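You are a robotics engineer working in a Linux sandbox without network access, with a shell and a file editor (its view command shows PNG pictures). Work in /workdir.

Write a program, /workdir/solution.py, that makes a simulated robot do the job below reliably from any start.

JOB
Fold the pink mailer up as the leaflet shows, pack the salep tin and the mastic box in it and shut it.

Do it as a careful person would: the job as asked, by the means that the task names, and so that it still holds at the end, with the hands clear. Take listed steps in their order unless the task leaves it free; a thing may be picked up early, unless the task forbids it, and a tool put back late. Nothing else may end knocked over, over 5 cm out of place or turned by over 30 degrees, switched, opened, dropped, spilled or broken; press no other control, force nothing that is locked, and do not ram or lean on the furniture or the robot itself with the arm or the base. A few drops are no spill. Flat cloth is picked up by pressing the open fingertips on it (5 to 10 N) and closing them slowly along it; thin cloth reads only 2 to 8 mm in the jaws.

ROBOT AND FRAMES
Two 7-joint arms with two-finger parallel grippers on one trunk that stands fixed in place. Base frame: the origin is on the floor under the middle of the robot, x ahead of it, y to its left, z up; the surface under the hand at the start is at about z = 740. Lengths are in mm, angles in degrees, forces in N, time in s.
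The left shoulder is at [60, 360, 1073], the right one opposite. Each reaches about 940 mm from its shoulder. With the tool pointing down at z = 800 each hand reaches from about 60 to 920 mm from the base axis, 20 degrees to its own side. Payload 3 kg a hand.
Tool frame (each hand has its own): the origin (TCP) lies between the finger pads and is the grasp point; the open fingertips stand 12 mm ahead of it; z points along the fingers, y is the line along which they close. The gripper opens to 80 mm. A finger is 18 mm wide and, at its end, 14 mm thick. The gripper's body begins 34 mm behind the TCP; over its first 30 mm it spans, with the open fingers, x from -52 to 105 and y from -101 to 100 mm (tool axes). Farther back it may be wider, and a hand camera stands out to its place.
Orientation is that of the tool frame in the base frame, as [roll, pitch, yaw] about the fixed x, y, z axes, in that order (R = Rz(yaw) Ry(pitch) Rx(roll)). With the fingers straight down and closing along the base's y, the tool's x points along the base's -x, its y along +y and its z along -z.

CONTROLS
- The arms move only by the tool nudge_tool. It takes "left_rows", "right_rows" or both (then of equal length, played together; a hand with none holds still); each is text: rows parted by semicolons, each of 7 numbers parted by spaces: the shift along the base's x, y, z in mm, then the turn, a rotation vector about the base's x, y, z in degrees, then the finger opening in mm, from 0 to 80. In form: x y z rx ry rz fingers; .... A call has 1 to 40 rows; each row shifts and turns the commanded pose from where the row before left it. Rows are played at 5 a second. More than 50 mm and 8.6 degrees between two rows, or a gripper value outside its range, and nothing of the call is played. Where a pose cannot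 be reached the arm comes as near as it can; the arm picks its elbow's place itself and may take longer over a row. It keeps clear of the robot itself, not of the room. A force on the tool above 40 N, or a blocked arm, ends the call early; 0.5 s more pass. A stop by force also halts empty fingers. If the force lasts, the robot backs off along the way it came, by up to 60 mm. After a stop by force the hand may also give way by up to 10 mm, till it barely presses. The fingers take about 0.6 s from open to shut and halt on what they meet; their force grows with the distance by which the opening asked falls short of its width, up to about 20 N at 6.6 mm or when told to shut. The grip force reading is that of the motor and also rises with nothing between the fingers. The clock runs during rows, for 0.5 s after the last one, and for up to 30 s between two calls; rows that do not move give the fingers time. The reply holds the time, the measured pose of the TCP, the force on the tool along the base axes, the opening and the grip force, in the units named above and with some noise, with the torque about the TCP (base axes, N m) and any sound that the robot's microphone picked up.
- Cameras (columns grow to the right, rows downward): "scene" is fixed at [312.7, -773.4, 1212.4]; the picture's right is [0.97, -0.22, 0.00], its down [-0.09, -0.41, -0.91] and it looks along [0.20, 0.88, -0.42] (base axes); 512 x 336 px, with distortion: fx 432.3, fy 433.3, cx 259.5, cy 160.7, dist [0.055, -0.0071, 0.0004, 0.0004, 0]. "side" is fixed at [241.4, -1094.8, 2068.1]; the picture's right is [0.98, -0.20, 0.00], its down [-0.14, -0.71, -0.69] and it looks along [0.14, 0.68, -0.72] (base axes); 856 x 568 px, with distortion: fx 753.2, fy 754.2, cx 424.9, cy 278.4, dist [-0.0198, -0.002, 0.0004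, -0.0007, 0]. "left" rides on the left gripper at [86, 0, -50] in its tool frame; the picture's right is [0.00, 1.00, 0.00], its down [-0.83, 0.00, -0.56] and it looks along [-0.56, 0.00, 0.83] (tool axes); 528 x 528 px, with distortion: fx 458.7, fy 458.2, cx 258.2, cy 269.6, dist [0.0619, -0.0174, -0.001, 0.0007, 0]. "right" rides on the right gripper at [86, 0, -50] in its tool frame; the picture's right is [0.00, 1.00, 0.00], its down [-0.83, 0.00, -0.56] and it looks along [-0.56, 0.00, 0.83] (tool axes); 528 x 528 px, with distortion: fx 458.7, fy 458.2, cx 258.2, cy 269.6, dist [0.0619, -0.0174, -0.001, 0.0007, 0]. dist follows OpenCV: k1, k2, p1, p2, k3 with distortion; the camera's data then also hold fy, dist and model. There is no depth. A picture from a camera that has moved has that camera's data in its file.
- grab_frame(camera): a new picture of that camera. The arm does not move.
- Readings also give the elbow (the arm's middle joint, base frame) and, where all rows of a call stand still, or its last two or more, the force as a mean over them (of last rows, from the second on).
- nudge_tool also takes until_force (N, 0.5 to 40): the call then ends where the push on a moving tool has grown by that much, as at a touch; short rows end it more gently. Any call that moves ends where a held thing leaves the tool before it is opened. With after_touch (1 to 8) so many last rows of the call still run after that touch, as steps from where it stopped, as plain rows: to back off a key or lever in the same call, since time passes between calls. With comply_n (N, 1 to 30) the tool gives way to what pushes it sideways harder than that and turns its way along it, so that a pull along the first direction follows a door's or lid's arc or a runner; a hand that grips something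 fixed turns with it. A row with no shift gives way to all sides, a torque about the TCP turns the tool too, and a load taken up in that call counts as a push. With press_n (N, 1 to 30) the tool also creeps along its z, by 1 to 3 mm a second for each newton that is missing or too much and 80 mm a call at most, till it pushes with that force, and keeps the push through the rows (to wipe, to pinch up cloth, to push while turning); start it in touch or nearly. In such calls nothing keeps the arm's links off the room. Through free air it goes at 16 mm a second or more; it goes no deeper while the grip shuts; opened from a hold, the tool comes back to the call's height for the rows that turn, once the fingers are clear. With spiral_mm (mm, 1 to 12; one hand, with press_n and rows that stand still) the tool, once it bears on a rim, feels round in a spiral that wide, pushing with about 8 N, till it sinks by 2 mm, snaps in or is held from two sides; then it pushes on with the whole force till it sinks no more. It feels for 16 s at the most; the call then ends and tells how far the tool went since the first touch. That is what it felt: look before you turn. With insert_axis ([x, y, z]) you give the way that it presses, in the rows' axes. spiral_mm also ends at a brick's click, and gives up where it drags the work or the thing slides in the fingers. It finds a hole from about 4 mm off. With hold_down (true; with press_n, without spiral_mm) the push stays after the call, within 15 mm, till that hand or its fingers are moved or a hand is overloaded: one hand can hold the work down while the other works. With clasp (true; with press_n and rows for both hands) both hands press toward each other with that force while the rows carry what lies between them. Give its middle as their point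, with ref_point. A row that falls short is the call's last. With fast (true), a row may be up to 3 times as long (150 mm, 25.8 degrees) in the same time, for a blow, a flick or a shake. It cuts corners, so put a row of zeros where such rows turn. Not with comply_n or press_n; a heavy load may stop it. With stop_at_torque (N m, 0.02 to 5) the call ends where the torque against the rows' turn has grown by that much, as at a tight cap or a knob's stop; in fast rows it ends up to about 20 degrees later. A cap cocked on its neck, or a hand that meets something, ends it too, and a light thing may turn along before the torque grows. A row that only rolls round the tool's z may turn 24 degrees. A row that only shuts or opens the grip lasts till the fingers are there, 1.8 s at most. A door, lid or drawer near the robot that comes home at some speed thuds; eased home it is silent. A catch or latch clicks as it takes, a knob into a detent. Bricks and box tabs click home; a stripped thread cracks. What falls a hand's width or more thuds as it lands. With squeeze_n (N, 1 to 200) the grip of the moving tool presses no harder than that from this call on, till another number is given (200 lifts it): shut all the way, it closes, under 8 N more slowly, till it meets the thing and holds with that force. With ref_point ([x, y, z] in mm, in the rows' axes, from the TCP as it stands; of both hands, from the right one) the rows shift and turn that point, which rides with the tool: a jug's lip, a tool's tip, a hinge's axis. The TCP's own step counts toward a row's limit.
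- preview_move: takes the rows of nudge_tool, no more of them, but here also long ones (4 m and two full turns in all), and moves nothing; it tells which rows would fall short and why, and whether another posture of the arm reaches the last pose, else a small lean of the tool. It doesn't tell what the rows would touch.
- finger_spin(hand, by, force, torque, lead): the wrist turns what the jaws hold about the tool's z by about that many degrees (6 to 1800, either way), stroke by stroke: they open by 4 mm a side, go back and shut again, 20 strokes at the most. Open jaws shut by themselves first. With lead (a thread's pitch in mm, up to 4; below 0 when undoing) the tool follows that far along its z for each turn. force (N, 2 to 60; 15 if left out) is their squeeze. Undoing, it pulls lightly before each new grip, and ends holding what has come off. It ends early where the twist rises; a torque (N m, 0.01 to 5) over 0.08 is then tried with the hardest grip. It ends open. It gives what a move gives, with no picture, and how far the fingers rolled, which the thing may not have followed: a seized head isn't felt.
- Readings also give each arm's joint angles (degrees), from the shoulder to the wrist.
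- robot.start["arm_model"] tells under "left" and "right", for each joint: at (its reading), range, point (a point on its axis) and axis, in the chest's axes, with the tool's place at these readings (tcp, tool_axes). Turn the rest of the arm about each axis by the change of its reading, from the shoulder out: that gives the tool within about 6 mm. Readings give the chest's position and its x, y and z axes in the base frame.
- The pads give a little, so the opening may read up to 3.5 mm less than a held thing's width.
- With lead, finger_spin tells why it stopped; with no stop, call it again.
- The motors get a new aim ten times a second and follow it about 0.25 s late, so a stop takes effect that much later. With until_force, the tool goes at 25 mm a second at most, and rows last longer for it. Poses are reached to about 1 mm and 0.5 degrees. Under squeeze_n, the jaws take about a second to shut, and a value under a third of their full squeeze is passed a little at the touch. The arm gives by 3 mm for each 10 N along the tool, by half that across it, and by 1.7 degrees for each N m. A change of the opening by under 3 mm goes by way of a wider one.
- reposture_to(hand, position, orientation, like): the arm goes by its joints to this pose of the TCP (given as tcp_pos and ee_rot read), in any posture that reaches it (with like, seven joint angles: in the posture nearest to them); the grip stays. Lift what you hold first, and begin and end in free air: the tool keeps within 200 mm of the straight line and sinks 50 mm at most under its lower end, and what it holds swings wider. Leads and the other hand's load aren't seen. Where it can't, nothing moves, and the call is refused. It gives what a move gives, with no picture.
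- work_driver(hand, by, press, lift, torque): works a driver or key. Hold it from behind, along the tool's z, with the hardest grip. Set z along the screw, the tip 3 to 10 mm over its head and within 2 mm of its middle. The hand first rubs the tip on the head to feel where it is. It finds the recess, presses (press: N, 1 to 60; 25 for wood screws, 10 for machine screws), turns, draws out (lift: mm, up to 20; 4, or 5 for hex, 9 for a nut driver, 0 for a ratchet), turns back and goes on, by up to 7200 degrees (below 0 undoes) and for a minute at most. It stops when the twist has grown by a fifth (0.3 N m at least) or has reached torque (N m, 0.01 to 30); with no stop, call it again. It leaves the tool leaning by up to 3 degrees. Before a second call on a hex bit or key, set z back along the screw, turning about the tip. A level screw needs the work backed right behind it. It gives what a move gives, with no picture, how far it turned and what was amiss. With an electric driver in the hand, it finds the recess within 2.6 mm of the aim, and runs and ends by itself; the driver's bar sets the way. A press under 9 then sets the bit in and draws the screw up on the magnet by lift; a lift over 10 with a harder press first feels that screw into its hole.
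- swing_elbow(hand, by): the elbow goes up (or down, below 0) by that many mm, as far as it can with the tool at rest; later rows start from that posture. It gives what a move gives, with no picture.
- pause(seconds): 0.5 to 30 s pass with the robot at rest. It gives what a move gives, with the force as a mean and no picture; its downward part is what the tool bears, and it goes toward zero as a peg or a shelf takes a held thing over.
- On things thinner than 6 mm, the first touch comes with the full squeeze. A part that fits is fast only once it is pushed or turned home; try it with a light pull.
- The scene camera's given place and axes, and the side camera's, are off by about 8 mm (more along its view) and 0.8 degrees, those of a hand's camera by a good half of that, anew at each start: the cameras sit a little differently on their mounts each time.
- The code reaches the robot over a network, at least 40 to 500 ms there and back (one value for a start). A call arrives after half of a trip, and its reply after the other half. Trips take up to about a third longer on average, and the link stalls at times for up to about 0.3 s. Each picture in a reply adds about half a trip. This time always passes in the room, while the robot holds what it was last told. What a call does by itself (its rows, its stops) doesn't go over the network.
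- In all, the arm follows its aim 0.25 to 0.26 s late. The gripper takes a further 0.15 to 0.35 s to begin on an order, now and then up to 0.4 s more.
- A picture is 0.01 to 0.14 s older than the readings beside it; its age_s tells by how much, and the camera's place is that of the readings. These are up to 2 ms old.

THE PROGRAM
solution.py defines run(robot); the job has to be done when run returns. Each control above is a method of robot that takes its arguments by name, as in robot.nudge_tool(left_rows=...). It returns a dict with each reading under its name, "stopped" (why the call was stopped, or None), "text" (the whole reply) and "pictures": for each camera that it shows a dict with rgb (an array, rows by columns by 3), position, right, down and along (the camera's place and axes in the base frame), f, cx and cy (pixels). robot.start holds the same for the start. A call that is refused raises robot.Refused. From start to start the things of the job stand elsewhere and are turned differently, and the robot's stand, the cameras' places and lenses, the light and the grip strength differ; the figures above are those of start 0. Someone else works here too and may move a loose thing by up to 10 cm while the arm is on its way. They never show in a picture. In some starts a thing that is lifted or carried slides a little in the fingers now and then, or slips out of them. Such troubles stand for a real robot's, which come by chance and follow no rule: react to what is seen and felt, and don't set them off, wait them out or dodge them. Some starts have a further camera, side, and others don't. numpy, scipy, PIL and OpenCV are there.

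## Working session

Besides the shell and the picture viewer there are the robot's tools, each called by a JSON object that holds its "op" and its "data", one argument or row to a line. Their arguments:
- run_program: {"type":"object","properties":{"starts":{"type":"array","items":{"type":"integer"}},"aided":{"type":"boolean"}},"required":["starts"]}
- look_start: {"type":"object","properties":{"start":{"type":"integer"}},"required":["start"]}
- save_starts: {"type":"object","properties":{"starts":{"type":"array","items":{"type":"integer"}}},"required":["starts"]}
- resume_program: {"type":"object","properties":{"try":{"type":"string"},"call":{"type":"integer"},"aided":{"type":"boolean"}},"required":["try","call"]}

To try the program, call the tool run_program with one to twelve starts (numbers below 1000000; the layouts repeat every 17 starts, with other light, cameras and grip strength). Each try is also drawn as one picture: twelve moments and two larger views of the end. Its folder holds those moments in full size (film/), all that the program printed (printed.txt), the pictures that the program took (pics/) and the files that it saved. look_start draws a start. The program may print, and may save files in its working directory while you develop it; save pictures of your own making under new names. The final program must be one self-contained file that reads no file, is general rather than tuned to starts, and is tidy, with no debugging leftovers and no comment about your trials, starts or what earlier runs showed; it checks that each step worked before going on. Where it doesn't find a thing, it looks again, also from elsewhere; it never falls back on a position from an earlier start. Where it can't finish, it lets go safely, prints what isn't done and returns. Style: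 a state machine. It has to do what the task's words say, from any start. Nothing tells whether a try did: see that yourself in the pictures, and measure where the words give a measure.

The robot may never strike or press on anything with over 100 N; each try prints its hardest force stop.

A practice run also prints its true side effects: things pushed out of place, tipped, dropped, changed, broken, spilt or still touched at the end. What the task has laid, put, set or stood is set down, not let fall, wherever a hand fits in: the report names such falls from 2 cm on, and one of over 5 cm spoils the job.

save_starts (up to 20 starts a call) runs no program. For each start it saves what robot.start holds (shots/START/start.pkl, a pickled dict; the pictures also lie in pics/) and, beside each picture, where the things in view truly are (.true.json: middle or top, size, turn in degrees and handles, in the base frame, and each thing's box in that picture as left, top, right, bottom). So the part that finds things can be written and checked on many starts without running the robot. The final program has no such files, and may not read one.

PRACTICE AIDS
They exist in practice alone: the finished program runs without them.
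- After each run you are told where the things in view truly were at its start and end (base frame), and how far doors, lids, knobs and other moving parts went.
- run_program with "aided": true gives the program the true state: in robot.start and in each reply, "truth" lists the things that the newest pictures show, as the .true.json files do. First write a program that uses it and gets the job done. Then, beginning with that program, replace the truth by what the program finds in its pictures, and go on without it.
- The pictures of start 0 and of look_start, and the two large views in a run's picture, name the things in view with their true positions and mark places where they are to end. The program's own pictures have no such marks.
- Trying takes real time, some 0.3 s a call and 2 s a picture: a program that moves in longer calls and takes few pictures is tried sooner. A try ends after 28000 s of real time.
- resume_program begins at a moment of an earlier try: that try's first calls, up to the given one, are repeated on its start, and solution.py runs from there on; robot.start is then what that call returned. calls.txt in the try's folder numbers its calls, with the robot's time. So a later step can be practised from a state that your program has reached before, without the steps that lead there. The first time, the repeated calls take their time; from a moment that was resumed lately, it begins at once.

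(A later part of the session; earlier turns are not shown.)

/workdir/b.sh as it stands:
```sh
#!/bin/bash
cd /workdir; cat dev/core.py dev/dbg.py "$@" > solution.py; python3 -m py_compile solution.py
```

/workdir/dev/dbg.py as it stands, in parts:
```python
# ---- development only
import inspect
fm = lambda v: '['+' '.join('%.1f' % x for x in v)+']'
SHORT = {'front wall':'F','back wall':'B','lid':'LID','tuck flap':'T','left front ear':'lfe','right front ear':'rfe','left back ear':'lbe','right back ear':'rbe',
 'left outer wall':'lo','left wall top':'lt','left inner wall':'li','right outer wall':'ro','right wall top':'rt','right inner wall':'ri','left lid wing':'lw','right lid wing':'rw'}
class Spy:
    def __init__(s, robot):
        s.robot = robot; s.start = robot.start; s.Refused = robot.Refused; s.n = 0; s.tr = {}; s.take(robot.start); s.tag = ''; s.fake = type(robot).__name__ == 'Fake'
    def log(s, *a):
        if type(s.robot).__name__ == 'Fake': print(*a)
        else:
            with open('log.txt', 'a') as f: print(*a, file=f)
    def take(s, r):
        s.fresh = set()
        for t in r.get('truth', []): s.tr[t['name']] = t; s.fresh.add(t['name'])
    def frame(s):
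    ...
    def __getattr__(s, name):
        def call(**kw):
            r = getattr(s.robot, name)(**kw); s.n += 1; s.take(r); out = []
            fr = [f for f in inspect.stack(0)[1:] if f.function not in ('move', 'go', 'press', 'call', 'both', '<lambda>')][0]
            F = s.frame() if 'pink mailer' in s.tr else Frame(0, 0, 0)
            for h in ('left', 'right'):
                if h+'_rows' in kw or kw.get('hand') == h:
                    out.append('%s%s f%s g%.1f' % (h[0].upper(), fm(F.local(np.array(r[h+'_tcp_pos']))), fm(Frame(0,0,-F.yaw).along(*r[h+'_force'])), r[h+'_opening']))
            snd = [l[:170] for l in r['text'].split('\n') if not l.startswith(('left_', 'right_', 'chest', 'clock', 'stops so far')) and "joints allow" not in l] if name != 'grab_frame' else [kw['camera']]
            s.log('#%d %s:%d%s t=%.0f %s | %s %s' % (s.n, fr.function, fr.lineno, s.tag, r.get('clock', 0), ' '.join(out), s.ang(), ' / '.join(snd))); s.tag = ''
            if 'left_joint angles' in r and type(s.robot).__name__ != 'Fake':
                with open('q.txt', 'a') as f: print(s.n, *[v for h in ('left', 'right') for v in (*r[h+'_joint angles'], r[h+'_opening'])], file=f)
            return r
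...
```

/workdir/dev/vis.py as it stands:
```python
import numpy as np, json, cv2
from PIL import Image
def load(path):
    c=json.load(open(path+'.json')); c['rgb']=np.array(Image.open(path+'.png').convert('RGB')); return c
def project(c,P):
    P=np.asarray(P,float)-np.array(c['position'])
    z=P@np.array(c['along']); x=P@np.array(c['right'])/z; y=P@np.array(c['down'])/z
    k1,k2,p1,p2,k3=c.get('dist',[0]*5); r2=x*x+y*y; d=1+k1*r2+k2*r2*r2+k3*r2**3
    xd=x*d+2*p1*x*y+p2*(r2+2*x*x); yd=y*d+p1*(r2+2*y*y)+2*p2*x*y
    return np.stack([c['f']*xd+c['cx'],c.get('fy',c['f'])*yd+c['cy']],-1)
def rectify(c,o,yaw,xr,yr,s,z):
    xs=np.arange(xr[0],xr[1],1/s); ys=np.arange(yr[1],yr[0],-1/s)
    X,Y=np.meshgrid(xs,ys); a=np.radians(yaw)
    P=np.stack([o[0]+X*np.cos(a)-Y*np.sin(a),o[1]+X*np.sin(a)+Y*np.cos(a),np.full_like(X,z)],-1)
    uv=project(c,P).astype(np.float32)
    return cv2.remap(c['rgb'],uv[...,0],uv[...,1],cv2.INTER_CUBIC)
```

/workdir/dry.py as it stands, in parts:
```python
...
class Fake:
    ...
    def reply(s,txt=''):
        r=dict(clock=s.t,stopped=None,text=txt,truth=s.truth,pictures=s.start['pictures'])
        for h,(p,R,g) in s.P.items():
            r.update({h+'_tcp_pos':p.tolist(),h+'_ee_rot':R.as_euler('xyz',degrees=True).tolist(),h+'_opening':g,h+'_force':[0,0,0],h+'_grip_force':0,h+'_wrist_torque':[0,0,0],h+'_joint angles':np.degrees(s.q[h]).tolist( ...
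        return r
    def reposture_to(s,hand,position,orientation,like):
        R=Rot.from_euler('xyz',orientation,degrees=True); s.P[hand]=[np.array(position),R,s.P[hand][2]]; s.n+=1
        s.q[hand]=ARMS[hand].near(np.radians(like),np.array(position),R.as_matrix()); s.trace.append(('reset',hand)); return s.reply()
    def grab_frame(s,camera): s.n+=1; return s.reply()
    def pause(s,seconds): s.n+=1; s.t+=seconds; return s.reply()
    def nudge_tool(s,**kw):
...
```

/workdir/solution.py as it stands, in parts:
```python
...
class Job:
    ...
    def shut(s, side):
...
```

```bash
cd /workdir && ls -la --time-style=full-iso runs/05[2-4]*/solution.py runs/05[2-4]*/film.png | awk '{print $7,$9}'; head -c 1500 runs/054_start15/calls.txt; cat runs/054_start15/printed.txt | head; grep -h -o -E "stopped in row [0-9]+ \([a-z]+ hand\): [^;]*;" runs/*/log.txt | sed -E 's/row [0-9]+ \([a-z]+ hand\)//; s/[0-9.]+/N/g' | sort | uniq -c | sort -rn | head; grep -h -o -E "heard[^/]*" runs/*/log.txt | sort | uniq -c | sort -rn | head
```

```text
00:00:00.000000000 runs/052_start15/film.png
03:10:33.759460816 runs/052_start15/solution.py
00:00:00.000000000 runs/052_start9/film.png
03:10:33.632327328 runs/052_start9/solution.py
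00:00:00.000000000 runs/053_start15/film.png
03:34:35.541069548 runs/053_start15/solution.py
00:00:00.000000000 runs/053_start4/film.png
03:34:39.154474788 runs/053_start4/solution.py
00:00:00.000000000 runs/053_start9/film.png
03:34:38.946778239 runs/053_start9/solution.py
00:00:00.000000000 runs/054_start0/film.png
04:14:24.215869939 runs/054_start0/solution.py
00:00:00.000000000 runs/054_start15/film.png
04:14:20.933770750 runs/054_start15/solution.py
00:00:00.000000000 runs/054_start4/film.png
04:14:23.932127943 runs/054_start4/solution.py
1 5.5 s nudge_tool
2 6.8 s nudge_tool
3 9.1 s nudge_tool
4 11.6 s nudge_tool
5 13.2 s nudge_tool
6 14.5 s nudge_tool
7 17.8 s nudge_tool
8 19.0 s nudge_tool
9 21.7 s nudge_tool
10 24.6 s nudge_tool
11 26.4 s nudge_tool
12 27.7 s nudge_tool
13 29.8 s nudge_tool
14 31.1 s nudge_tool
15 33.1 s nudge_tool
16 36.2 s nudge_tool
17 37.9 s nudge_tool
18 39.2 s nudge_tool
19 42.2 s nudge_tool
20 45.9 s nudge_tool
21 47.2 s nudge_tool
22 49.5 s nudge_tool
23 51.7 s nudge_tool
24 53.6 s nudge_tool
25 55.5 s nudge_tool
26 57.2 s nudge_tool
27 58.6 s nudge_tool
28 60.5 s nudge_tool
29 62.2 s nudge_tool
30 63.9 s nudge_tool
31 67.8 s nudge_tool
32 69.2 s nudge_tool
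33 70.5 s nudge_tool
34 74.4 s nudge_tool
35 75.5 s nudge_tool
36 77.8 s nudge_tool
37 79.6 s nudge_tool
38 81.3 s nudge_tool
39 83.0 s nudge_tool
40 84.4 s nudge_tool
41 89.9 s nudge_tool
42 92.4 s nudge_tool
43 94.9 s nudge_tool
44 97.4 s nudge_tool
45 99.8 s nudge_tool
46 102.3 s nudge_tool
47 108.2 s nudge_tool
48 110.5 s nudge_tool
49 111.9 s nudge_tool
50 115.6 s nudge_tool
51 117.5 s nudge_tool
52 118.8 s nudge_tool
53 121.0 s nudge_tool
54 122.5 s nudge_tool
55 124.8 s nudge_tool
56 126.7 s nudge_tool
57 128.6 s nudge_tool
58 130.2 s nudge_tool
59 131.7 s nudge_tool
60 133.2 s nudge_tool
61 134.7 s nudge_tool
62 136.5 s nudge_tool
63 138.2 s nudge_tool
64 139.7 s nudge_tool
65 141.2 s nudge_tool
66 145.1 s nudge_tool
67 146.7 s nudge_tool
68 147.9 s nudge_tool
69 151.8 s nudge_tool
70 152.9 s nudge_tool
71 155.2 s nudge_     39 stopped in : the force on the tool passed its limit at N N (the readings are from after the stop);
     20 stopped in : the force on the tool changed by as much as was asked;
     10 stopped in : the held thing left the tool;
      5 stopped in : the force on the tool passed its limit at N N (the readings are from after the stop) (hand on the other arm);
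     10 heard: click, click
```

```bash
cd /workdir && python3 - <<'E'
import sys; sys.path.insert(0,'dev')
from vis import *
import json
ims=[]
for s in range(17):
    c=load(f'shots/{s}/pics/000_side')
    im=rectify(c,(0,0),0,(150,1100),(-750,750),0.26,740)
    ims.append(im)
    T={t['name']:t for t in json.load(open(f'shots/{s}/pics/000_side.true.json'))['things']}
    T.update({t['name']:t for t in json.load(open(f'shots/{s}/pics/000_scene.true.json'))['things']})
    print(s,[(n[:3],T[n]['centre'][:2],T[n]['yaw']) for n in ('pink mailer','salep tin','mastic box') if n in T])
ims.append(ims[0]*0)
Image.fromarray(np.vstack([np.hstack(ims[i:i+6]) for i in (0,6,12)])).save('pics/m.png')
E
```

```text
0 [('pin', [422.0, 156.0], -135.0), ('sal', [363.0, 364.0], -112.0), ('mas', [492.0, -273.0], 178.0)]
1 [('pin', [657.0, -51.0], -161.0), ('sal', [603.0, 325.0], -173.0), ('mas', [484.0, -397.0], 33.0)]
2 [('pin', [635.0, 32.0], 173.0), ('sal', [743.0, 387.0], 138.0), ('mas', [591.0, -413.0], -172.0)]
3 [('pin', [558.0, -9.0], -119.0), ('sal', [528.0, 354.0], 127.0), ('mas', [531.0, -325.0], -71.0)]
4 [('pin', [564.0, 6.0], -46.0), ('sal', [504.0, 283.0], -65.0), ('mas', [443.0, -236.0], 41.0)]
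5 [('pin', [547.0, -9.0], -127.0), ('sal', [637.0, 335.0], 74.0), ('mas', [562.0, -356.0], 74.0)]
6 [('pin', [534.0, -22.0], 150.0), ('sal', [535.0, 218.0], 93.0), ('mas', [455.0, -439.0], 58.0)]
7 [('pin', [586.0, 116.0], -126.0), ('sal', [474.0, 420.0], 127.0), ('mas', [498.0, -180.0], 18.0)]
8 [('pin', [636.0, -12.0], 10.0), ('sal', [531.0, 414.0], -121.0), ('mas', [541.0, -232.0], -79.0)]
9 [('pin', [505.0, -98.0], -55.0), ('sal', [405.0, 304.0], -161.0), ('mas', [366.0, -429.0], 97.0)]
10 [('pin', [575.0, 128.0], -163.0), ('sal', [505.0, 453.0], -89.0), ('mas', [412.0, -145.0], 135.0)]
11 [('pin', [477.0, 75.0], -31.0), ('sal', [445.0, 422.0], -39.0), ('mas', [396.0, -109.0], -28.0)]
12 [('pin', [462.0, -149.0], -94.0), ('sal', [428.0, 313.0], -166.0), ('mas', [364.0, -468.0], -57.0)]
13 [('pin', [570.0, 213.0], -97.0), ('sal', [495.0, 503.0], -112.0), ('mas', [473.0, -193.0], -170.0)]
14 [('pin', [600.0, -2.0], 30.0), ('sal', [677.0, 289.0], 65.0), ('mas', [685.0, -333.0], 76.0)]
15 [('pin', [599.0, 77.0], 180.0), ('sal', [537.0, 322.0], 17.0), ('mas', [590.0, -238.0], 162.0)]
16 [('pin', [585.0, 81.0], -91.0), ('sal', [654.0, 350.0], 132.0), ('mas', [658.0, -283.0], -135.0)]
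```

View /workdir/pics/m.png

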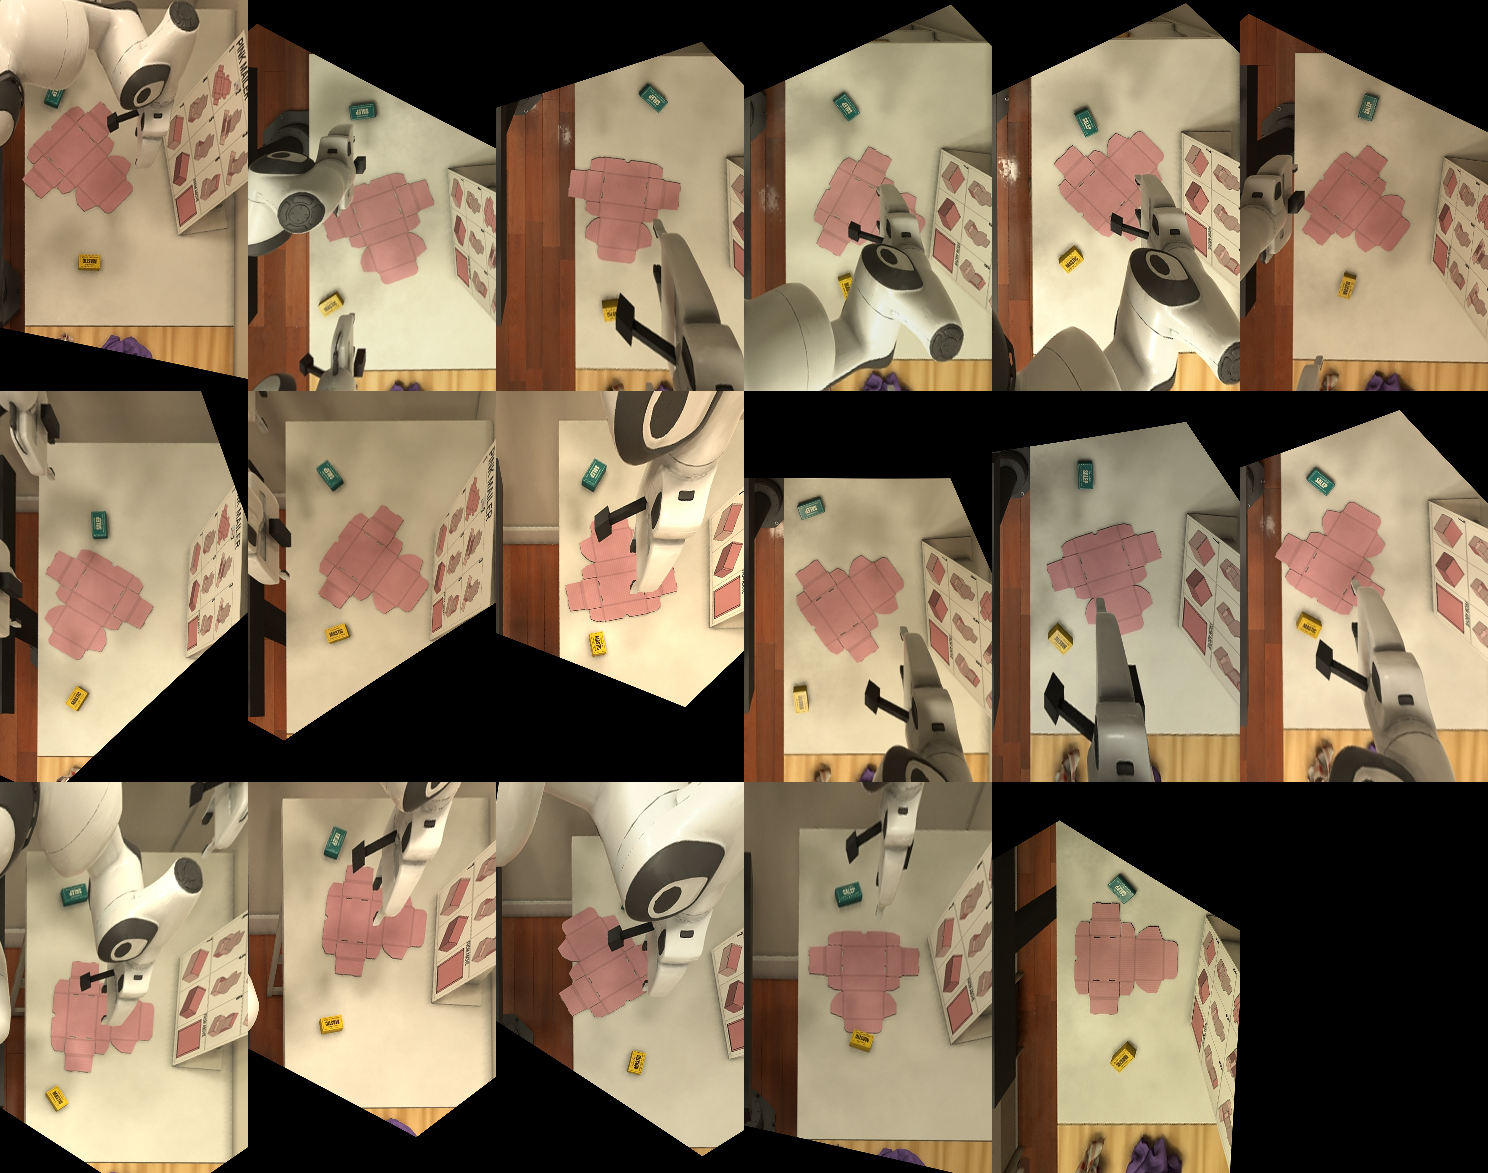

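```bash
cd /workdir && python3 - <<'E'
import sys; sys.path.insert(0,'dev')
from vis import *
import json
ims=[]
for s in range(17):
    row=[]
    for n in ('mastic box','salep tin'):
        best=None
        for cam in ('side','scene'):
            T={t['name']:t for t in json.load(open(f'shots/{s}/pics/000_{cam}.true.json'))['things']}
            if n in T:
                b=T[n]['box']; a=(b[2]-b[0])*(b[3]-b[1])
                if best is None or a>best[0]: best=(a,cam,T[n])
        _,cam,t=best; c=load(f'shots/{s}/pics/000_{cam}'); b=t['box']; u,v=(b[0]+b[2])/2,(b[1]+b[3])/2
        row.append(cv2.resize(cv2.getRectSubPix(c['rgb'],(80,60),(u,v)),(160,120),interpolation=cv2.INTER_CUBIC))
        if t['foot_top_z']!=[740,757] or t['tilt']: print(s,t)
    ims.append(np.hstack(row))
ims+= [ims[0]*0]*3
Image.fromarray(np.vstack([np.hstack(ims[i:i+4]) for i in range(0,20,4)])).save('pics/m.png')
E
```

```text
(no output)
```

View /workdir/pics/m.png

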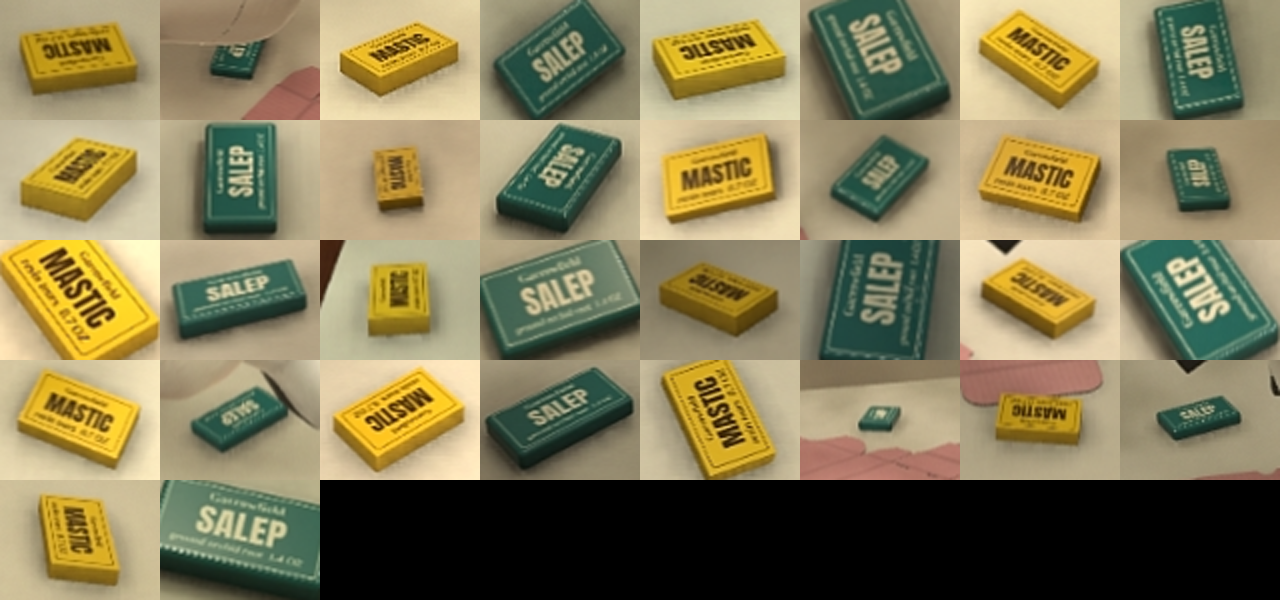

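```bash
mkdir -p /workdir/src && cd /workdir/src && cat > a_base.py <<'E'
"""Folds the pink mailer up, packs the salep tin and the mastic box in it and shuts the lid.

Lengths are in mm, angles in degrees, forces in N. The hand cameras find everything: a jointed model of each
thing is fitted to its coloured outline. A state machine runs the steps and looks at the result of each.
"""
import re
from collections import Counter
from dataclasses import dataclass, field, replace
from functools import cached_property

import cv2
import numpy as np
from scipy.spatial.transform import Rotation

TABLE = 740.0
LEFT, RIGHT = -1, 1
NAME = {LEFT: 'left', RIGHT: 'right'}


class Setback(Exception):
    """A step did not come off."""


def require(condition, otherwise):
    if not condition:
        raise Setback(otherwise)


# ---------------------------------------------------------------------------------------------- geometry

def vec(*v):
    return np.array(v, float)


def sin(a):
    return np.sin(np.radians(a))


def cos(a):
    return np.cos(np.radians(a))


def heading(x, y):
    return np.degrees(np.arctan2(y, x))


def wrap(a, middle=0.0):
    return (a - middle + 180) % 360 - 180 + middle


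def sweep(start, end, steps):
    return np.linspace(start, end, steps + 1)[1:]


UPRIGHT = Rotation.from_euler('x', 180, degrees=True)


def attitude(az, lean, tilt):
    """The camera's side of the hand faces az; the fingers point towards it by lean and to its left by tilt."""
    return Rotation.from_euler('ZYX', [az, -lean, tilt], degrees=True) * UPRIGHT


@dataclass(frozen=True)
class Pose:
    """A pose of the tool and, unless it is to stay as it is, the opening of its fingers."""
    p: np.ndarray
    az: float
    lean: float = 0.0
    tilt: float = 0.0
    grip: float = None

    @property
    def R(self):
        return attitude(self.az, self.lean, self.tilt)

    def moved(self, d):
        return replace(self, p=self.p + d)

    def up(self, dz):
        return self.moved(vec(0, 0, dz))

    def drawn_back(self, d):
        return self.moved(self.R.apply([0, 0, -d]))

    def opened(self, grip):
        return replace(self, grip=grip)

    def flipped(self):
        """The same places for the fingers, with the camera on the other side."""
        return replace(self, az=self.az + 180, lean=-self.lean, tilt=-self.tilt)


@dataclass(frozen=True)
class Frame:
    """A place on the table. In the mailer's, x runs along the long side of its floor and y towards the lid."""
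    x: float
    y: float
    yaw: float

    def along(self, x, y, z=0.0):
        return vec(x * cos(self.yaw) - y * sin(self.yaw), x * sin(self.yaw) + y * cos(self.yaw), z)

    def point(self, x, y, z=0.0):
        return vec(self.x, self.y, TABLE) + self.along(x, y, z)

    def local(self, p):
        return Frame(0, 0, -self.yaw).along(*(p - vec(self.x, self.y, TABLE)))

    def turned(self, by):
        return replace(self, yaw=self.yaw + by)

    def towards(self, other, k):
        return Frame(self.x + k * (other.x - self.x), self.y + k * (other.y - self.y),
                     self.yaw + k * wrap(other.yaw - self.yaw))

    def pose(self, side, at, az, lean=0.0, tilt=0.0, grip=None, ref=(0, 0, 0)):
        """The pose that brings the tool's point ref to at; written for the right, mirrored for the left."""
        pose = Pose(self.point(side * at[0], at[1], at[2]), self.yaw + (az if side == RIGHT else 180 - az),
                    lean, side * tilt, grip)
        return pose.moved(-pose.R.apply(vec(ref[0], side * ref[1], ref[2])))


E
cat > c_arms.py <<'E'
# ---------------------------------------------------------------------------------------------- arms

DOWN = [0, 0, -1]
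TIP, FINGER = 12.4, 14.0
INNER_EDGE, OUTER_EDGE = (-9, 0, TIP), (9, 0, TIP)
ELBOW_UP = (0, 0, 0, 135, 0, 45, -90)
ELBOW_IN = (90, 70, -97, 132, 73, 84, -134)
ELBOW_OUT = (-80, 30, 90, 135, -38, 52, -58)


def rest(side):
    return Pose(vec(540, -330 * side, TABLE + 230), -90 * side)


class Arms:
    """Moves the hands along ways (lists of poses) and keeps track of what they were last told."""

    def __init__(self, robot):
        self.robot = robot
        self.reply = robot.start
        self.holding = {}
        self.aim = {side: self.measured(side).opened(float(np.clip(round(self.opening(side)), 0, 80)))
                    for side in NAME}

    def read(self, side, what):
        return np.array(self.reply[f'{NAME[side]}_{what}'], float)

    def force(self, side):
        return self.read(side, 'force')

    def opening(self, side):
        return float(self.read(side, 'opening'))

    def measured(self, side):
        turn = Rotation.from_euler('xyz', self.read(side, 'ee_rot'), degrees=True) * UPRIGHT.inv()
        az, pitch, tilt = turn.as_euler('ZYX', degrees=True)
        return Pose(self.read(side, 'tcp_pos'), wrap(az, -120 * side), -pitch, tilt)

    def picture(self, side):
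        return self.robot.grab_frame(camera=NAME[side])['pictures'][NAME[side]]

    def wait(self, seconds):
        self.reply = self.robot.pause(seconds=seconds)

    def rows(self, side, way, step, turn):
        """The rows that lead along a way, the number of the pose that each heads for, and the last pose."""
        here, rows, targets = self.aim[side], [], []
        for k, goal in enumerate(way):
            goal = replace(goal, az=wrap(goal.az, -120 * side), grip=here.grip if goal.grip is None else goal.grip)
            shift = goal.p - here.p
            angles = vec(here.az, here.lean, here.tilt)
            swing = vec(goal.az, goal.lean, goal.tilt) - angles
            n = int(max(1, np.ceil(max(np.linalg.norm(shift) / step, np.abs(swing).sum() / turn) - 1e-6)))
            for i in range(n):
                before, after = attitude(*angles + swing * i / n), attitude(*angles + swing * (i + 1) / n)
                rows.append([*shift / n, *(after * before.inv()).as_rotvec(degrees=True), goal.grip])
                targets.append(k)
            here = goal
        return rows, targets, here

    def move(self, ways, step=45.0, turn=8.0, wait=0, **options):
        """Plays a way for each hand named, then wait rows at rest. Gives what is left of the ways after a stop."""
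        plans = {side: self.rows(side, way, step, turn) for side, way in ways.items()}
        n = max(len(rows) for rows, _, _ in plans.values()) + wait
        for rows, targets, end in plans.values():
            targets += targets[-1:] * (n - len(rows))
            rows += [[0] * 6 + [end.grip]] * (n - len(rows))
        for i in range(0, n, 40):
            text = {f'{NAME[side]}_rows': ';'.join(' '.join(f'{v:.3f}' for v in row) for row in rows[i:i + 40])
                    for side, (rows, _, _) in plans.items()}
            self.reply = self.robot.nudge_tool(**text, **options)
            if self.reply['stopped']:
                row = re.search(r'stopped in row (\d+)', self.reply['text'])
                row = min(i + (int(row[1]) - 1 if row else 0), n - 1)
                for side in NAME:
                    self.aim[side] = self.measured(side).opened(
                        plans[side][0][row][6] if side in plans else self.aim[side].grip)
                return {side: ways[side][targets[row]:] for side, (_, targets, _) in plans.items()}
        for side, (_, _, end) in plans.items():
            self.aim[side] = end.up(self.measured(side).p[2] - end.p[2]) if 'press_n' in options else end
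        return {}

    def go(self, ways, **options):
        """Moves to the end of the ways, and goes on after a stop unless a free hand has run into something."""
        for _ in range(4):
            ways = self.move(ways, **options)
            if not ways:
                return
            side = LEFT if '(left hand)' in self.reply['text'] else RIGHT
            if 'force on the tool passed' in self.reply['text'] and side not in self.holding:
                break
            for holder, push in self.holding.items():
                if holder not in ways:
                    self.bear(holder, push)
        raise Setback('a hand met something in its way')

    def grip(self, side, opening, wait=2, **options):
        self.go({side: [self.aim[side].opened(opening)]}, wait=wait, **options)

    def bear(self, side, push, tries=9):
        """Edges on until the hand pushes with the given force."""
        for _ in range(tries):
            miss = push + self.force(side)
            if np.linalg.norm(miss) < 1.5 + 0.05 * np.linalg.norm(push):
                return
            shift = 0.35 * miss
            self.move({side: [self.aim[side].moved(shift * min(1, 4 / np.linalg.norm(shift)))]}, step=1.5, wait=3)

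    def hold(self, side, pose, force, sideways=0):
        """Comes down on the card at pose and stays pressed on it."""
        self.holding[side] = vec(0, 0, -force) + sideways
        self.go({side: [pose.up(z) for z in (17, 10, 6, 4, 2)]}, step=8, wait=3)
        self.bear(side, self.holding[side])
        require(abs(self.measured(side).p[2] - pose.p[2]) < 8, 'the card is not where the hand was to hold it')

    def touch(self, side, pose):
        """Sets the fingertips lightly on the table at pose."""
        self.go({side: [pose.up(z) for z in (13, 6, 3, 1, -0.5)]}, step=12, wait=3)
        for _ in range(6):
            if self.force(side)[2] > 1.5:
                return
            self.go({side: [self.aim[side].up(-1)]}, wait=3)

    def let_go(self, side):
        """Takes a holding hand off the card, up and outwards."""
        at, out = self.aim[side], vec(0, -side, 0)
        self.go({side: [at.up(12), at.up(35).moved(30 * out), at.up(70).moved(130 * out)]})
        del self.holding[side]

    def way_home(self, side):
        x, y, z = self.aim[side].p
        return [replace(self.aim[side], p=vec(x, (y + rest(side).p[1]) / 2, max(z, TABLE + 150))), rest(side)]

    def settle(self, side, posture=ELBOW_UP):
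        """Brings the hand to its resting place and the arm into the given posture."""
        home = rest(side)
        if np.abs(self.read(side, 'joint angles') - posture)[[0, 2]].max() > 25:
            self.go({side: self.way_home(side)})
            self.reply = self.robot.reposture_to(hand=NAME[side], position=home.p.tolist(), like=list(posture),
                                                 orientation=home.R.as_euler('xyz', degrees=True).tolist())


E
python3 - <<'E'
import numpy as np,glob
for r in ('054_start15','054_start0'):
    L=[l.strip() for l in open(f'/workdir/runs/{r}/log.txt') if l.startswith('posture')]
    print(*[l[8:] for l in L],sep='\n'); print()
E
```

```text
[-3.9 -3.1 7.5 138.5 0.2 44.6 -86.2]
[90.8 67.2 -98.7 132.6 67.4 80.9 -131.6]
[95.2 42.6 -95.7 134.9 49.8 61.9 -121.7]
[4.3 -3.3 -0.7 139.0 0.0 44.2 -86.4]
[4.1 -3.0 -0.6 138.6 0.2 44.2 -86.6]
[90.9 67.2 -98.7 132.7 67.4 80.7 -131.6]
[105.3 15.7 -102.0 138.0 20.9 47.4 -101.7]
[8.8 -3.1 -5.1 138.6 -0.6 44.4 -85.9]
[-1.3 -3.4 5.0 138.8 0.2 44.6 -86.2]
[90.9 67.0 -98.8 132.7 67.3 80.8 -131.8]
[93.4 53.6 -96.9 133.8 58.2 70.1 -126.9]
[6.3 -3.0 -2.7 138.4 -0.3 44.9 -86.2]
[-3.7 -3.2 7.2 138.4 0.5 44.7 -87.0]
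[-0.5 -3.4 4.0 139.0 0.6 44.2 -86.6]
[-6.9 -3.3 10.4 138.6 0.7 44.5 -87.1]
[-89.5 35.4 95.6 135.7 -43.2 56.8 -55.4]
[-92.5 25.3 97.4 137.1 -33.2 51.2 -62.5]
[1.0 -3.0 2.5 138.5 0.2 44.7 -86.9]
[-1.0 -3.0 4.7 138.4 0.4 44.5 -86.7]
[10.0 -3.2 -6.5 138.6 -0.1 44.5 -86.5]
[6.2 -3.1 -2.6 138.5 0.1 44.6 -86.5]
[0.6 -3.1 2.9 138.7 0.4 44.2 -87.0]
[6.2 -3.1 -2.4 138.8 -0.3 44.4 -86.1]

[-9.2 -3.3 12.8 138.6 0.6 44.6 -86.9]
[90.8 66.9 -98.8 132.6 67.1 80.8 -131.8]
[92.8 55.7 -96.7 133.4 59.7 71.5 -127.7]
[6.6 -3.2 -3.0 138.7 -0.5 44.6 -86.0]
[-18.6 -3.5 22.2 138.5 2.2 44.5 -87.7]
[90.8 67.0 -98.7 132.7 67.4 80.5 -131.7]
[109.5 11.3 -106.0 138.7 15.4 44.9 -97.9]
[5.4 -3.1 -1.9 138.7 0.1 44.5 -86.8]
[-2.0 -3.3 5.4 138.8 0.0 44.5 -86.6]
[91.0 67.1 -98.7 132.8 67.5 80.5 -131.7]
[93.1 52.6 -96.8 133.8 57.6 69.6 -127.2]
[4.3 -3.1 -0.7 138.5 -0.1 44.7 -86.1]
[-0.9 -3.1 4.6 138.5 0.3 44.7 -86.6]
[0.7 -3.3 3.0 138.7 0.2 44.6 -86.3]
[-3.9 -3.3 7.5 138.4 0.6 45.0 -86.6]
[-89.4 35.7 95.8 135.8 -43.7 57.3 -54.8]
[-91.7 25.3 96.1 136.9 -32.8 50.8 -62.9]
[2.4 -3.0 1.2 138.4 -0.1 44.9 -86.2]
[-2.0 -3.2 5.7 138.6 0.3 44.6 -86.5]
[13.8 -3.4 -10.1 138.4 -0.5 45.1 -86.2]
[3.4 -3.3 0.1 138.6 0.0 44.8 -86.9]
[-1.2 -3.6 4.6 138.7 0.5 45.0 -87.1]
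[7.0 -3.1 -3.3 138.3 -0.1 44.9 -86.2]
```

```bash
cd /workdir/src && python3 - <<'E'
s=open('c_arms.py').read()
s=s.replace('''        home = rest(side)
        if np.abs(self.read(side, 'joint angles') - posture)[[0, 2]].max() > 25:
            self.go({side: self.way_home(side)})
''','''        home = rest(side)
        self.go({side: self.way_home(side)})
        if np.abs(self.read(side, 'joint angles') - posture)[[1, 4]].max() > 10:
''')
open('c_arms.py','w').write(s)
E
cat > d_job.py <<'E'
# ---------------------------------------------------------------------------------------------- the job

def rim(crease, radius, angle, y=0.0):
    """A point on the underside of a flap that has come up by angle about its crease in the table's plane."""
    return (crease + radius * cos(angle) + SKIN * sin(angle), y, SKIN + radius * sin(angle) - SKIN * cos(angle))


class Job:
    """The steps. Each looks at its result and raises Setback if that is not as it should be.

    The lead hand is the one on the lid's side of the blank once that lies across the robot. Steps that are done on
    both sides of the mailer take which: 1 for the side of the lead hand, -1 for the other.
    """

    def __init__(self, robot):
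        self.arms = Arms(robot)
        self.eyes = Eyes()
        self.mailer, self.tin, self.mastic = make_mailer(), make_tin(), make_mastic()
        self.lead = None
        self.flat_place = None

    @property
    def box(self):
        return self.mailer.frame

    @property
    def across(self):
        """The mailer's frame, turned so that x runs towards the front wall and the lid, one for each hand."""
        return self.box.turned(90 * self.lead)

    def angle(self, *hinges):
        return sum(self.mailer.angles[hinge] for hinge in hinges)

    # ------------------------------------------------------------------ looking

    def views_from(self, poses):
        self.arms.go({side: [pose.opened(80)] for side, pose in poses.items()}, wait=1)
        return [self.eyes.view(side, self.arms.picture(side), self.arms.measured(side), self.arms.measured(-side))
                for side in poses]

    def seek(self, *things):
        """Looks over the table from one place after another until the things are found."""
        missing = list(things)
        for x, y, lean in ((540, 300, 0), (540, 300, 45), (680, 240, 20), (420, 240, 20), (680, 380, 45), (420, 380, 45)):
            views = self.views_from({side: Pose(vec(x, -y * side, TABLE + 330), -90 * side, lean) for side in NAME})
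            missing = [thing for thing in missing if not self.eyes.find(thing, views)]
            if not missing:
                return
        raise Setback(f'the {missing[0].name} is nowhere to be seen')

    def vantage(self, side, ahead=0.0, height=230.0, az=-90.0, lean=0.0):
        x, y, _ = self.box.point(0, 80 if self.angle('back') < 45 else 10)
        return Frame(x, y, -90).pose(side, (170, ahead, height), az + 90, lean)

    def look(self, sides=None):
        """Measures the mailer anew with the hands that are free, and from other places if that fails."""
        arms = self.arms
        sides = sides or [side for side in NAME if side not in arms.holding]
        arms.go({side: arms.way_home(side) for side in sides})
        for ahead, height in ((0, 230), (-60, 280), (0, 330)):
            views = self.views_from({side: self.vantage(side, ahead, height) for side in sides})
            if self.eyes.follow(self.mailer, views):
                return
        raise Setback('the mailer cannot be made out')

    def retreat(self):
        """Takes both hands straight up, away from whatever they were at, and to their resting places."""
        arms = self.arms
        arms.holding.clear()
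        for side in NAME:
            arms.move({side: [arms.aim[side].opened(max(arms.aim[side].grip, 30))]}, wait=2, squeeze_n=200)
            arms.move({side: [arms.aim[side].drawn_back(15), arms.aim[side].drawn_back(50).up(20)]}, step=15)
            arms.settle(side)

    # ------------------------------------------------------------------ making room

    def survey(self):
        self.seek(self.mailer, self.tin, self.mastic)
        self.lead = RIGHT if cos(self.box.yaw) < 0 else LEFT
        self.flat_place = Frame(float(np.clip(self.box.x, 530, 600)), 50 * self.lead, 90 + 90 * self.lead)

    def in_the_way(self, x, y):
        """Whether an item at this place would lie where the blank is turned or the hands work."""
        frames = [self.box.towards(self.flat_place, k) for k in np.linspace(0, 1, 11)]
        corners = np.array([frame.point(*c)[:2] for frame in frames for c in self.mailer.flat_corners])
        return np.hypot(x - self.flat_place.x, y) < 370 or np.linalg.norm(corners - (x, y), axis=1).min() < 65

    def pick(self, item, az_wanted):
        """Takes an item from the table. Gives the hand and the pose in which it was gripped."""
        arms, side = self.arms, item.side

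        def above(z):
            az = min((item.frame.yaw, item.frame.yaw + 180), key=lambda a: abs(wrap(a + az_wanted * side)))
            return Pose(item.frame.point(0, 0, z), az, grip=80)

        arms.go({-side: arms.way_home(-side)})
        for z in (170, 70, 70, 70):
            before = item.frame
            view, = self.views_from({side: replace(above(z), lean=z / 7)})
            if not self.eyes.follow(item, [view]):
                self.seek(item)
                raise Setback(f'the {item.name} was not where it had been')
            if z < 100 and np.linalg.norm(item.frame.point(0, 0) - before.point(0, 0)) < 8:
                break
        grasp = above(GRIP_HEIGHT)
        arms.go({side: [above(36)]})
        require(not arms.move({side: [grasp]}, step=5, until_force=8), f'a finger came down on the {item.name}')
        arms.grip(side, 0, wait=4)
        require(self.has(side, item), f'the fingers missed the {item.name}')
        return side, grasp.opened(0)

    def has(self, side, item):
        return abs(self.arms.opening(side) - item.width + 1.5) < 4

    def carry(self, side, item, way, **options):
        self.arms.go({side: way}, **options)
        require(self.has(side, item), f'the {item.name} slipped out of the fingers')

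    def set_down(self, side, pose):
        """Lowers what the hand holds until it stands on the table at pose, and lets go."""
        arms = self.arms
        arms.go({side: [pose.up(12)]}, step=30)
        arms.move({side: [pose.up(0.5)]}, step=4, wait=1, until_force=4)
        arms.grip(side, 80, wait=3)
        arms.go({side: [arms.aim[side].up(120)]})

    def clear(self):
        """Moves the two items to the sides if they lie in the way."""
        for item in (self.tin, self.mastic):
            if self.in_the_way(item.frame.x, item.frame.y):
                x = self.flat_place.x
                y = next((y for y in -item.side * np.arange(380, 540, 20) if not self.in_the_way(x, y)),
                         -540 * item.side)
                side, grasp = self.pick(item, 90)
                spot = Pose(vec(x, y, grasp.p[2]), 0 if cos(grasp.az) > 0 else 180, grip=0)
                self.carry(side, item, [grasp.up(18), spot.up(18)], step=30, wait=1)
                self.set_down(side, spot)
                item.frame = Frame(x, y, spot.az)
                self.arms.settle(side)

    def turn(self):
        """Slides the blank under two fingertips until it lies across the robot."""
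        arms, goal = self.arms, self.flat_place
        for _ in range(4):
            self.look()
            start = self.box
            if abs(wrap(goal.yaw - start.yaw)) < 10 and abs(goal.x - start.x) < 25 and abs(goal.y - start.y) < 40:
                return
            spot = max(((x, y) for x in (-112, 112) for y in (-55, 55)),
                       key=lambda p: min(frame.along(*p)[1] for frame in (start, goal)))

            def at(k, side):
                frame = start.towards(goal, k)
                out = -side * frame.along(*spot)
                return Pose(frame.point(0, 0, CARD + TIP) + out, heading(*out[:2]), grip=0)

            arms.go({side: [at(0, side).up(120)] for side in NAME})
            arms.go({side: [at(0, side).up(z) for z in (15, 6, 2)] for side in NAME}, step=25, wait=2)
            arms.move({side: [arms.aim[side]] for side in NAME}, wait=5, press_n=5, insert_axis=DOWN)
            length = max(sum(np.linalg.norm(at(k + 0.1, side).p - at(k, side).p) for k in np.arange(0, 1.1, 0.1))
                         for side in NAME)
            arms.go({side: [at(k, side).up(arms.aim[side].p[2] - at(k, side).p[2])
                            for k in sweep(0, 1.12, int(length / 3) + 1)] for side in NAME},
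                    press_n=5, insert_axis=DOWN)
            arms.go({side: [arms.aim[side].up(z) for z in (4, 25, 110)] for side in NAME})
            self.mailer.frame = goal
        raise Setback('the blank does not come round')

    def calibrate(self):
        """Finds how the cameras sit on the hands, from views of the flat blank from several directions."""
        views = []
        for place in ((-70, 230, -165, 0), (0, 170, -90, 15), (70, 230, -20, 0), (0, 230, -90, 0)):
            views += self.views_from({side: self.vantage(side, *place) for side in NAME})
        require(self.eyes.calibrate(self.mailer, views), 'the views of the blank do not agree')

    # ------------------------------------------------------------------ front and back

    def pry(self, side, pose_at, radius, force, inward):
        """With a finger on the table beside the card's edge, presses against that edge.

        Gives how far from the expected place the edge was felt, and how far the arm gives under the force.
        """
        arms = self.arms
        arms.go({side: [arms.aim[side].moved(4.5 * inward)]}, step=2, wait=3)
        arms.bear(side, force * inward + vec(0, 0, -0.5), tries=7)
        require(-arms.force(side) @ inward > 0.6 * force, 'the finger found no edge')
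        error = (arms.measured(side).p - pose_at(0, radius).p) @ inward
        give = (arms.aim[side].p - arms.measured(side).p) @ inward
        return inward * (min(error, 0) + max(error - 1, 0)), give

    def lift_flap(self, side, hinge, crease, radius):
        """Brings a flap of the flat blank up by its edge, far enough for a finger to get under it."""
        arms = self.arms
        for force in (8.5, 9.5, 10.5):
            if self.angle(hinge) > 16:
                return
            frame = self.across
            inward = frame.along(-side, 0)

            def edge(a, r):
                return frame.pose(side, rim(crease, r, a, 24), 90, 0, np.interp(a, (16, 52), (-1, 18)), 0,
                                  ref=(0, -FINGER, TIP))

            beside = edge(0, radius + 5)
            hold = frame.pose(-side, (88 - crease, 8, 0), 0, -27, grip=80, ref=OUTER_EDGE)
            self.mailer.expect({hinge: 24})
            arms.go({side: [beside.up(110)]})
            arms.go({-side: [hold.up(110)]})
            arms.go({side: [beside.up(25)], -side: [hold.up(25)]}, wait=1)
            arms.touch(side, beside)
            arms.hold(-side, hold, 18, -3.5 * inward)
            error, give = self.pry(side, edge, radius, force, inward)
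            arms.go({side: [edge(a, radius - np.interp(a, (40, 60), (give, 10))).moved(error)
                            for a in sweep(0, 60, 15)]}, wait=1)
            arms.go({side: [edge(50, radius - 6), edge(40, radius + 2), edge(40, radius + 22)]}, step=15)
            arms.go({-side: [hold.up(4), hold.up(30)]}, step=15)
            arms.holding.clear()
            self.look()
        require(self.angle(hinge) > 16, f'the {hinge} does not come up')

    def crease_wall(self, side, frame, target):
        """Presses the wall under the fingertips down to the target angle, so that it springs back to upright."""
        arms, inward = self.arms, frame.along(-side, 0)
        for _ in range(14):
            pose, force = arms.measured(side), arms.force(side)
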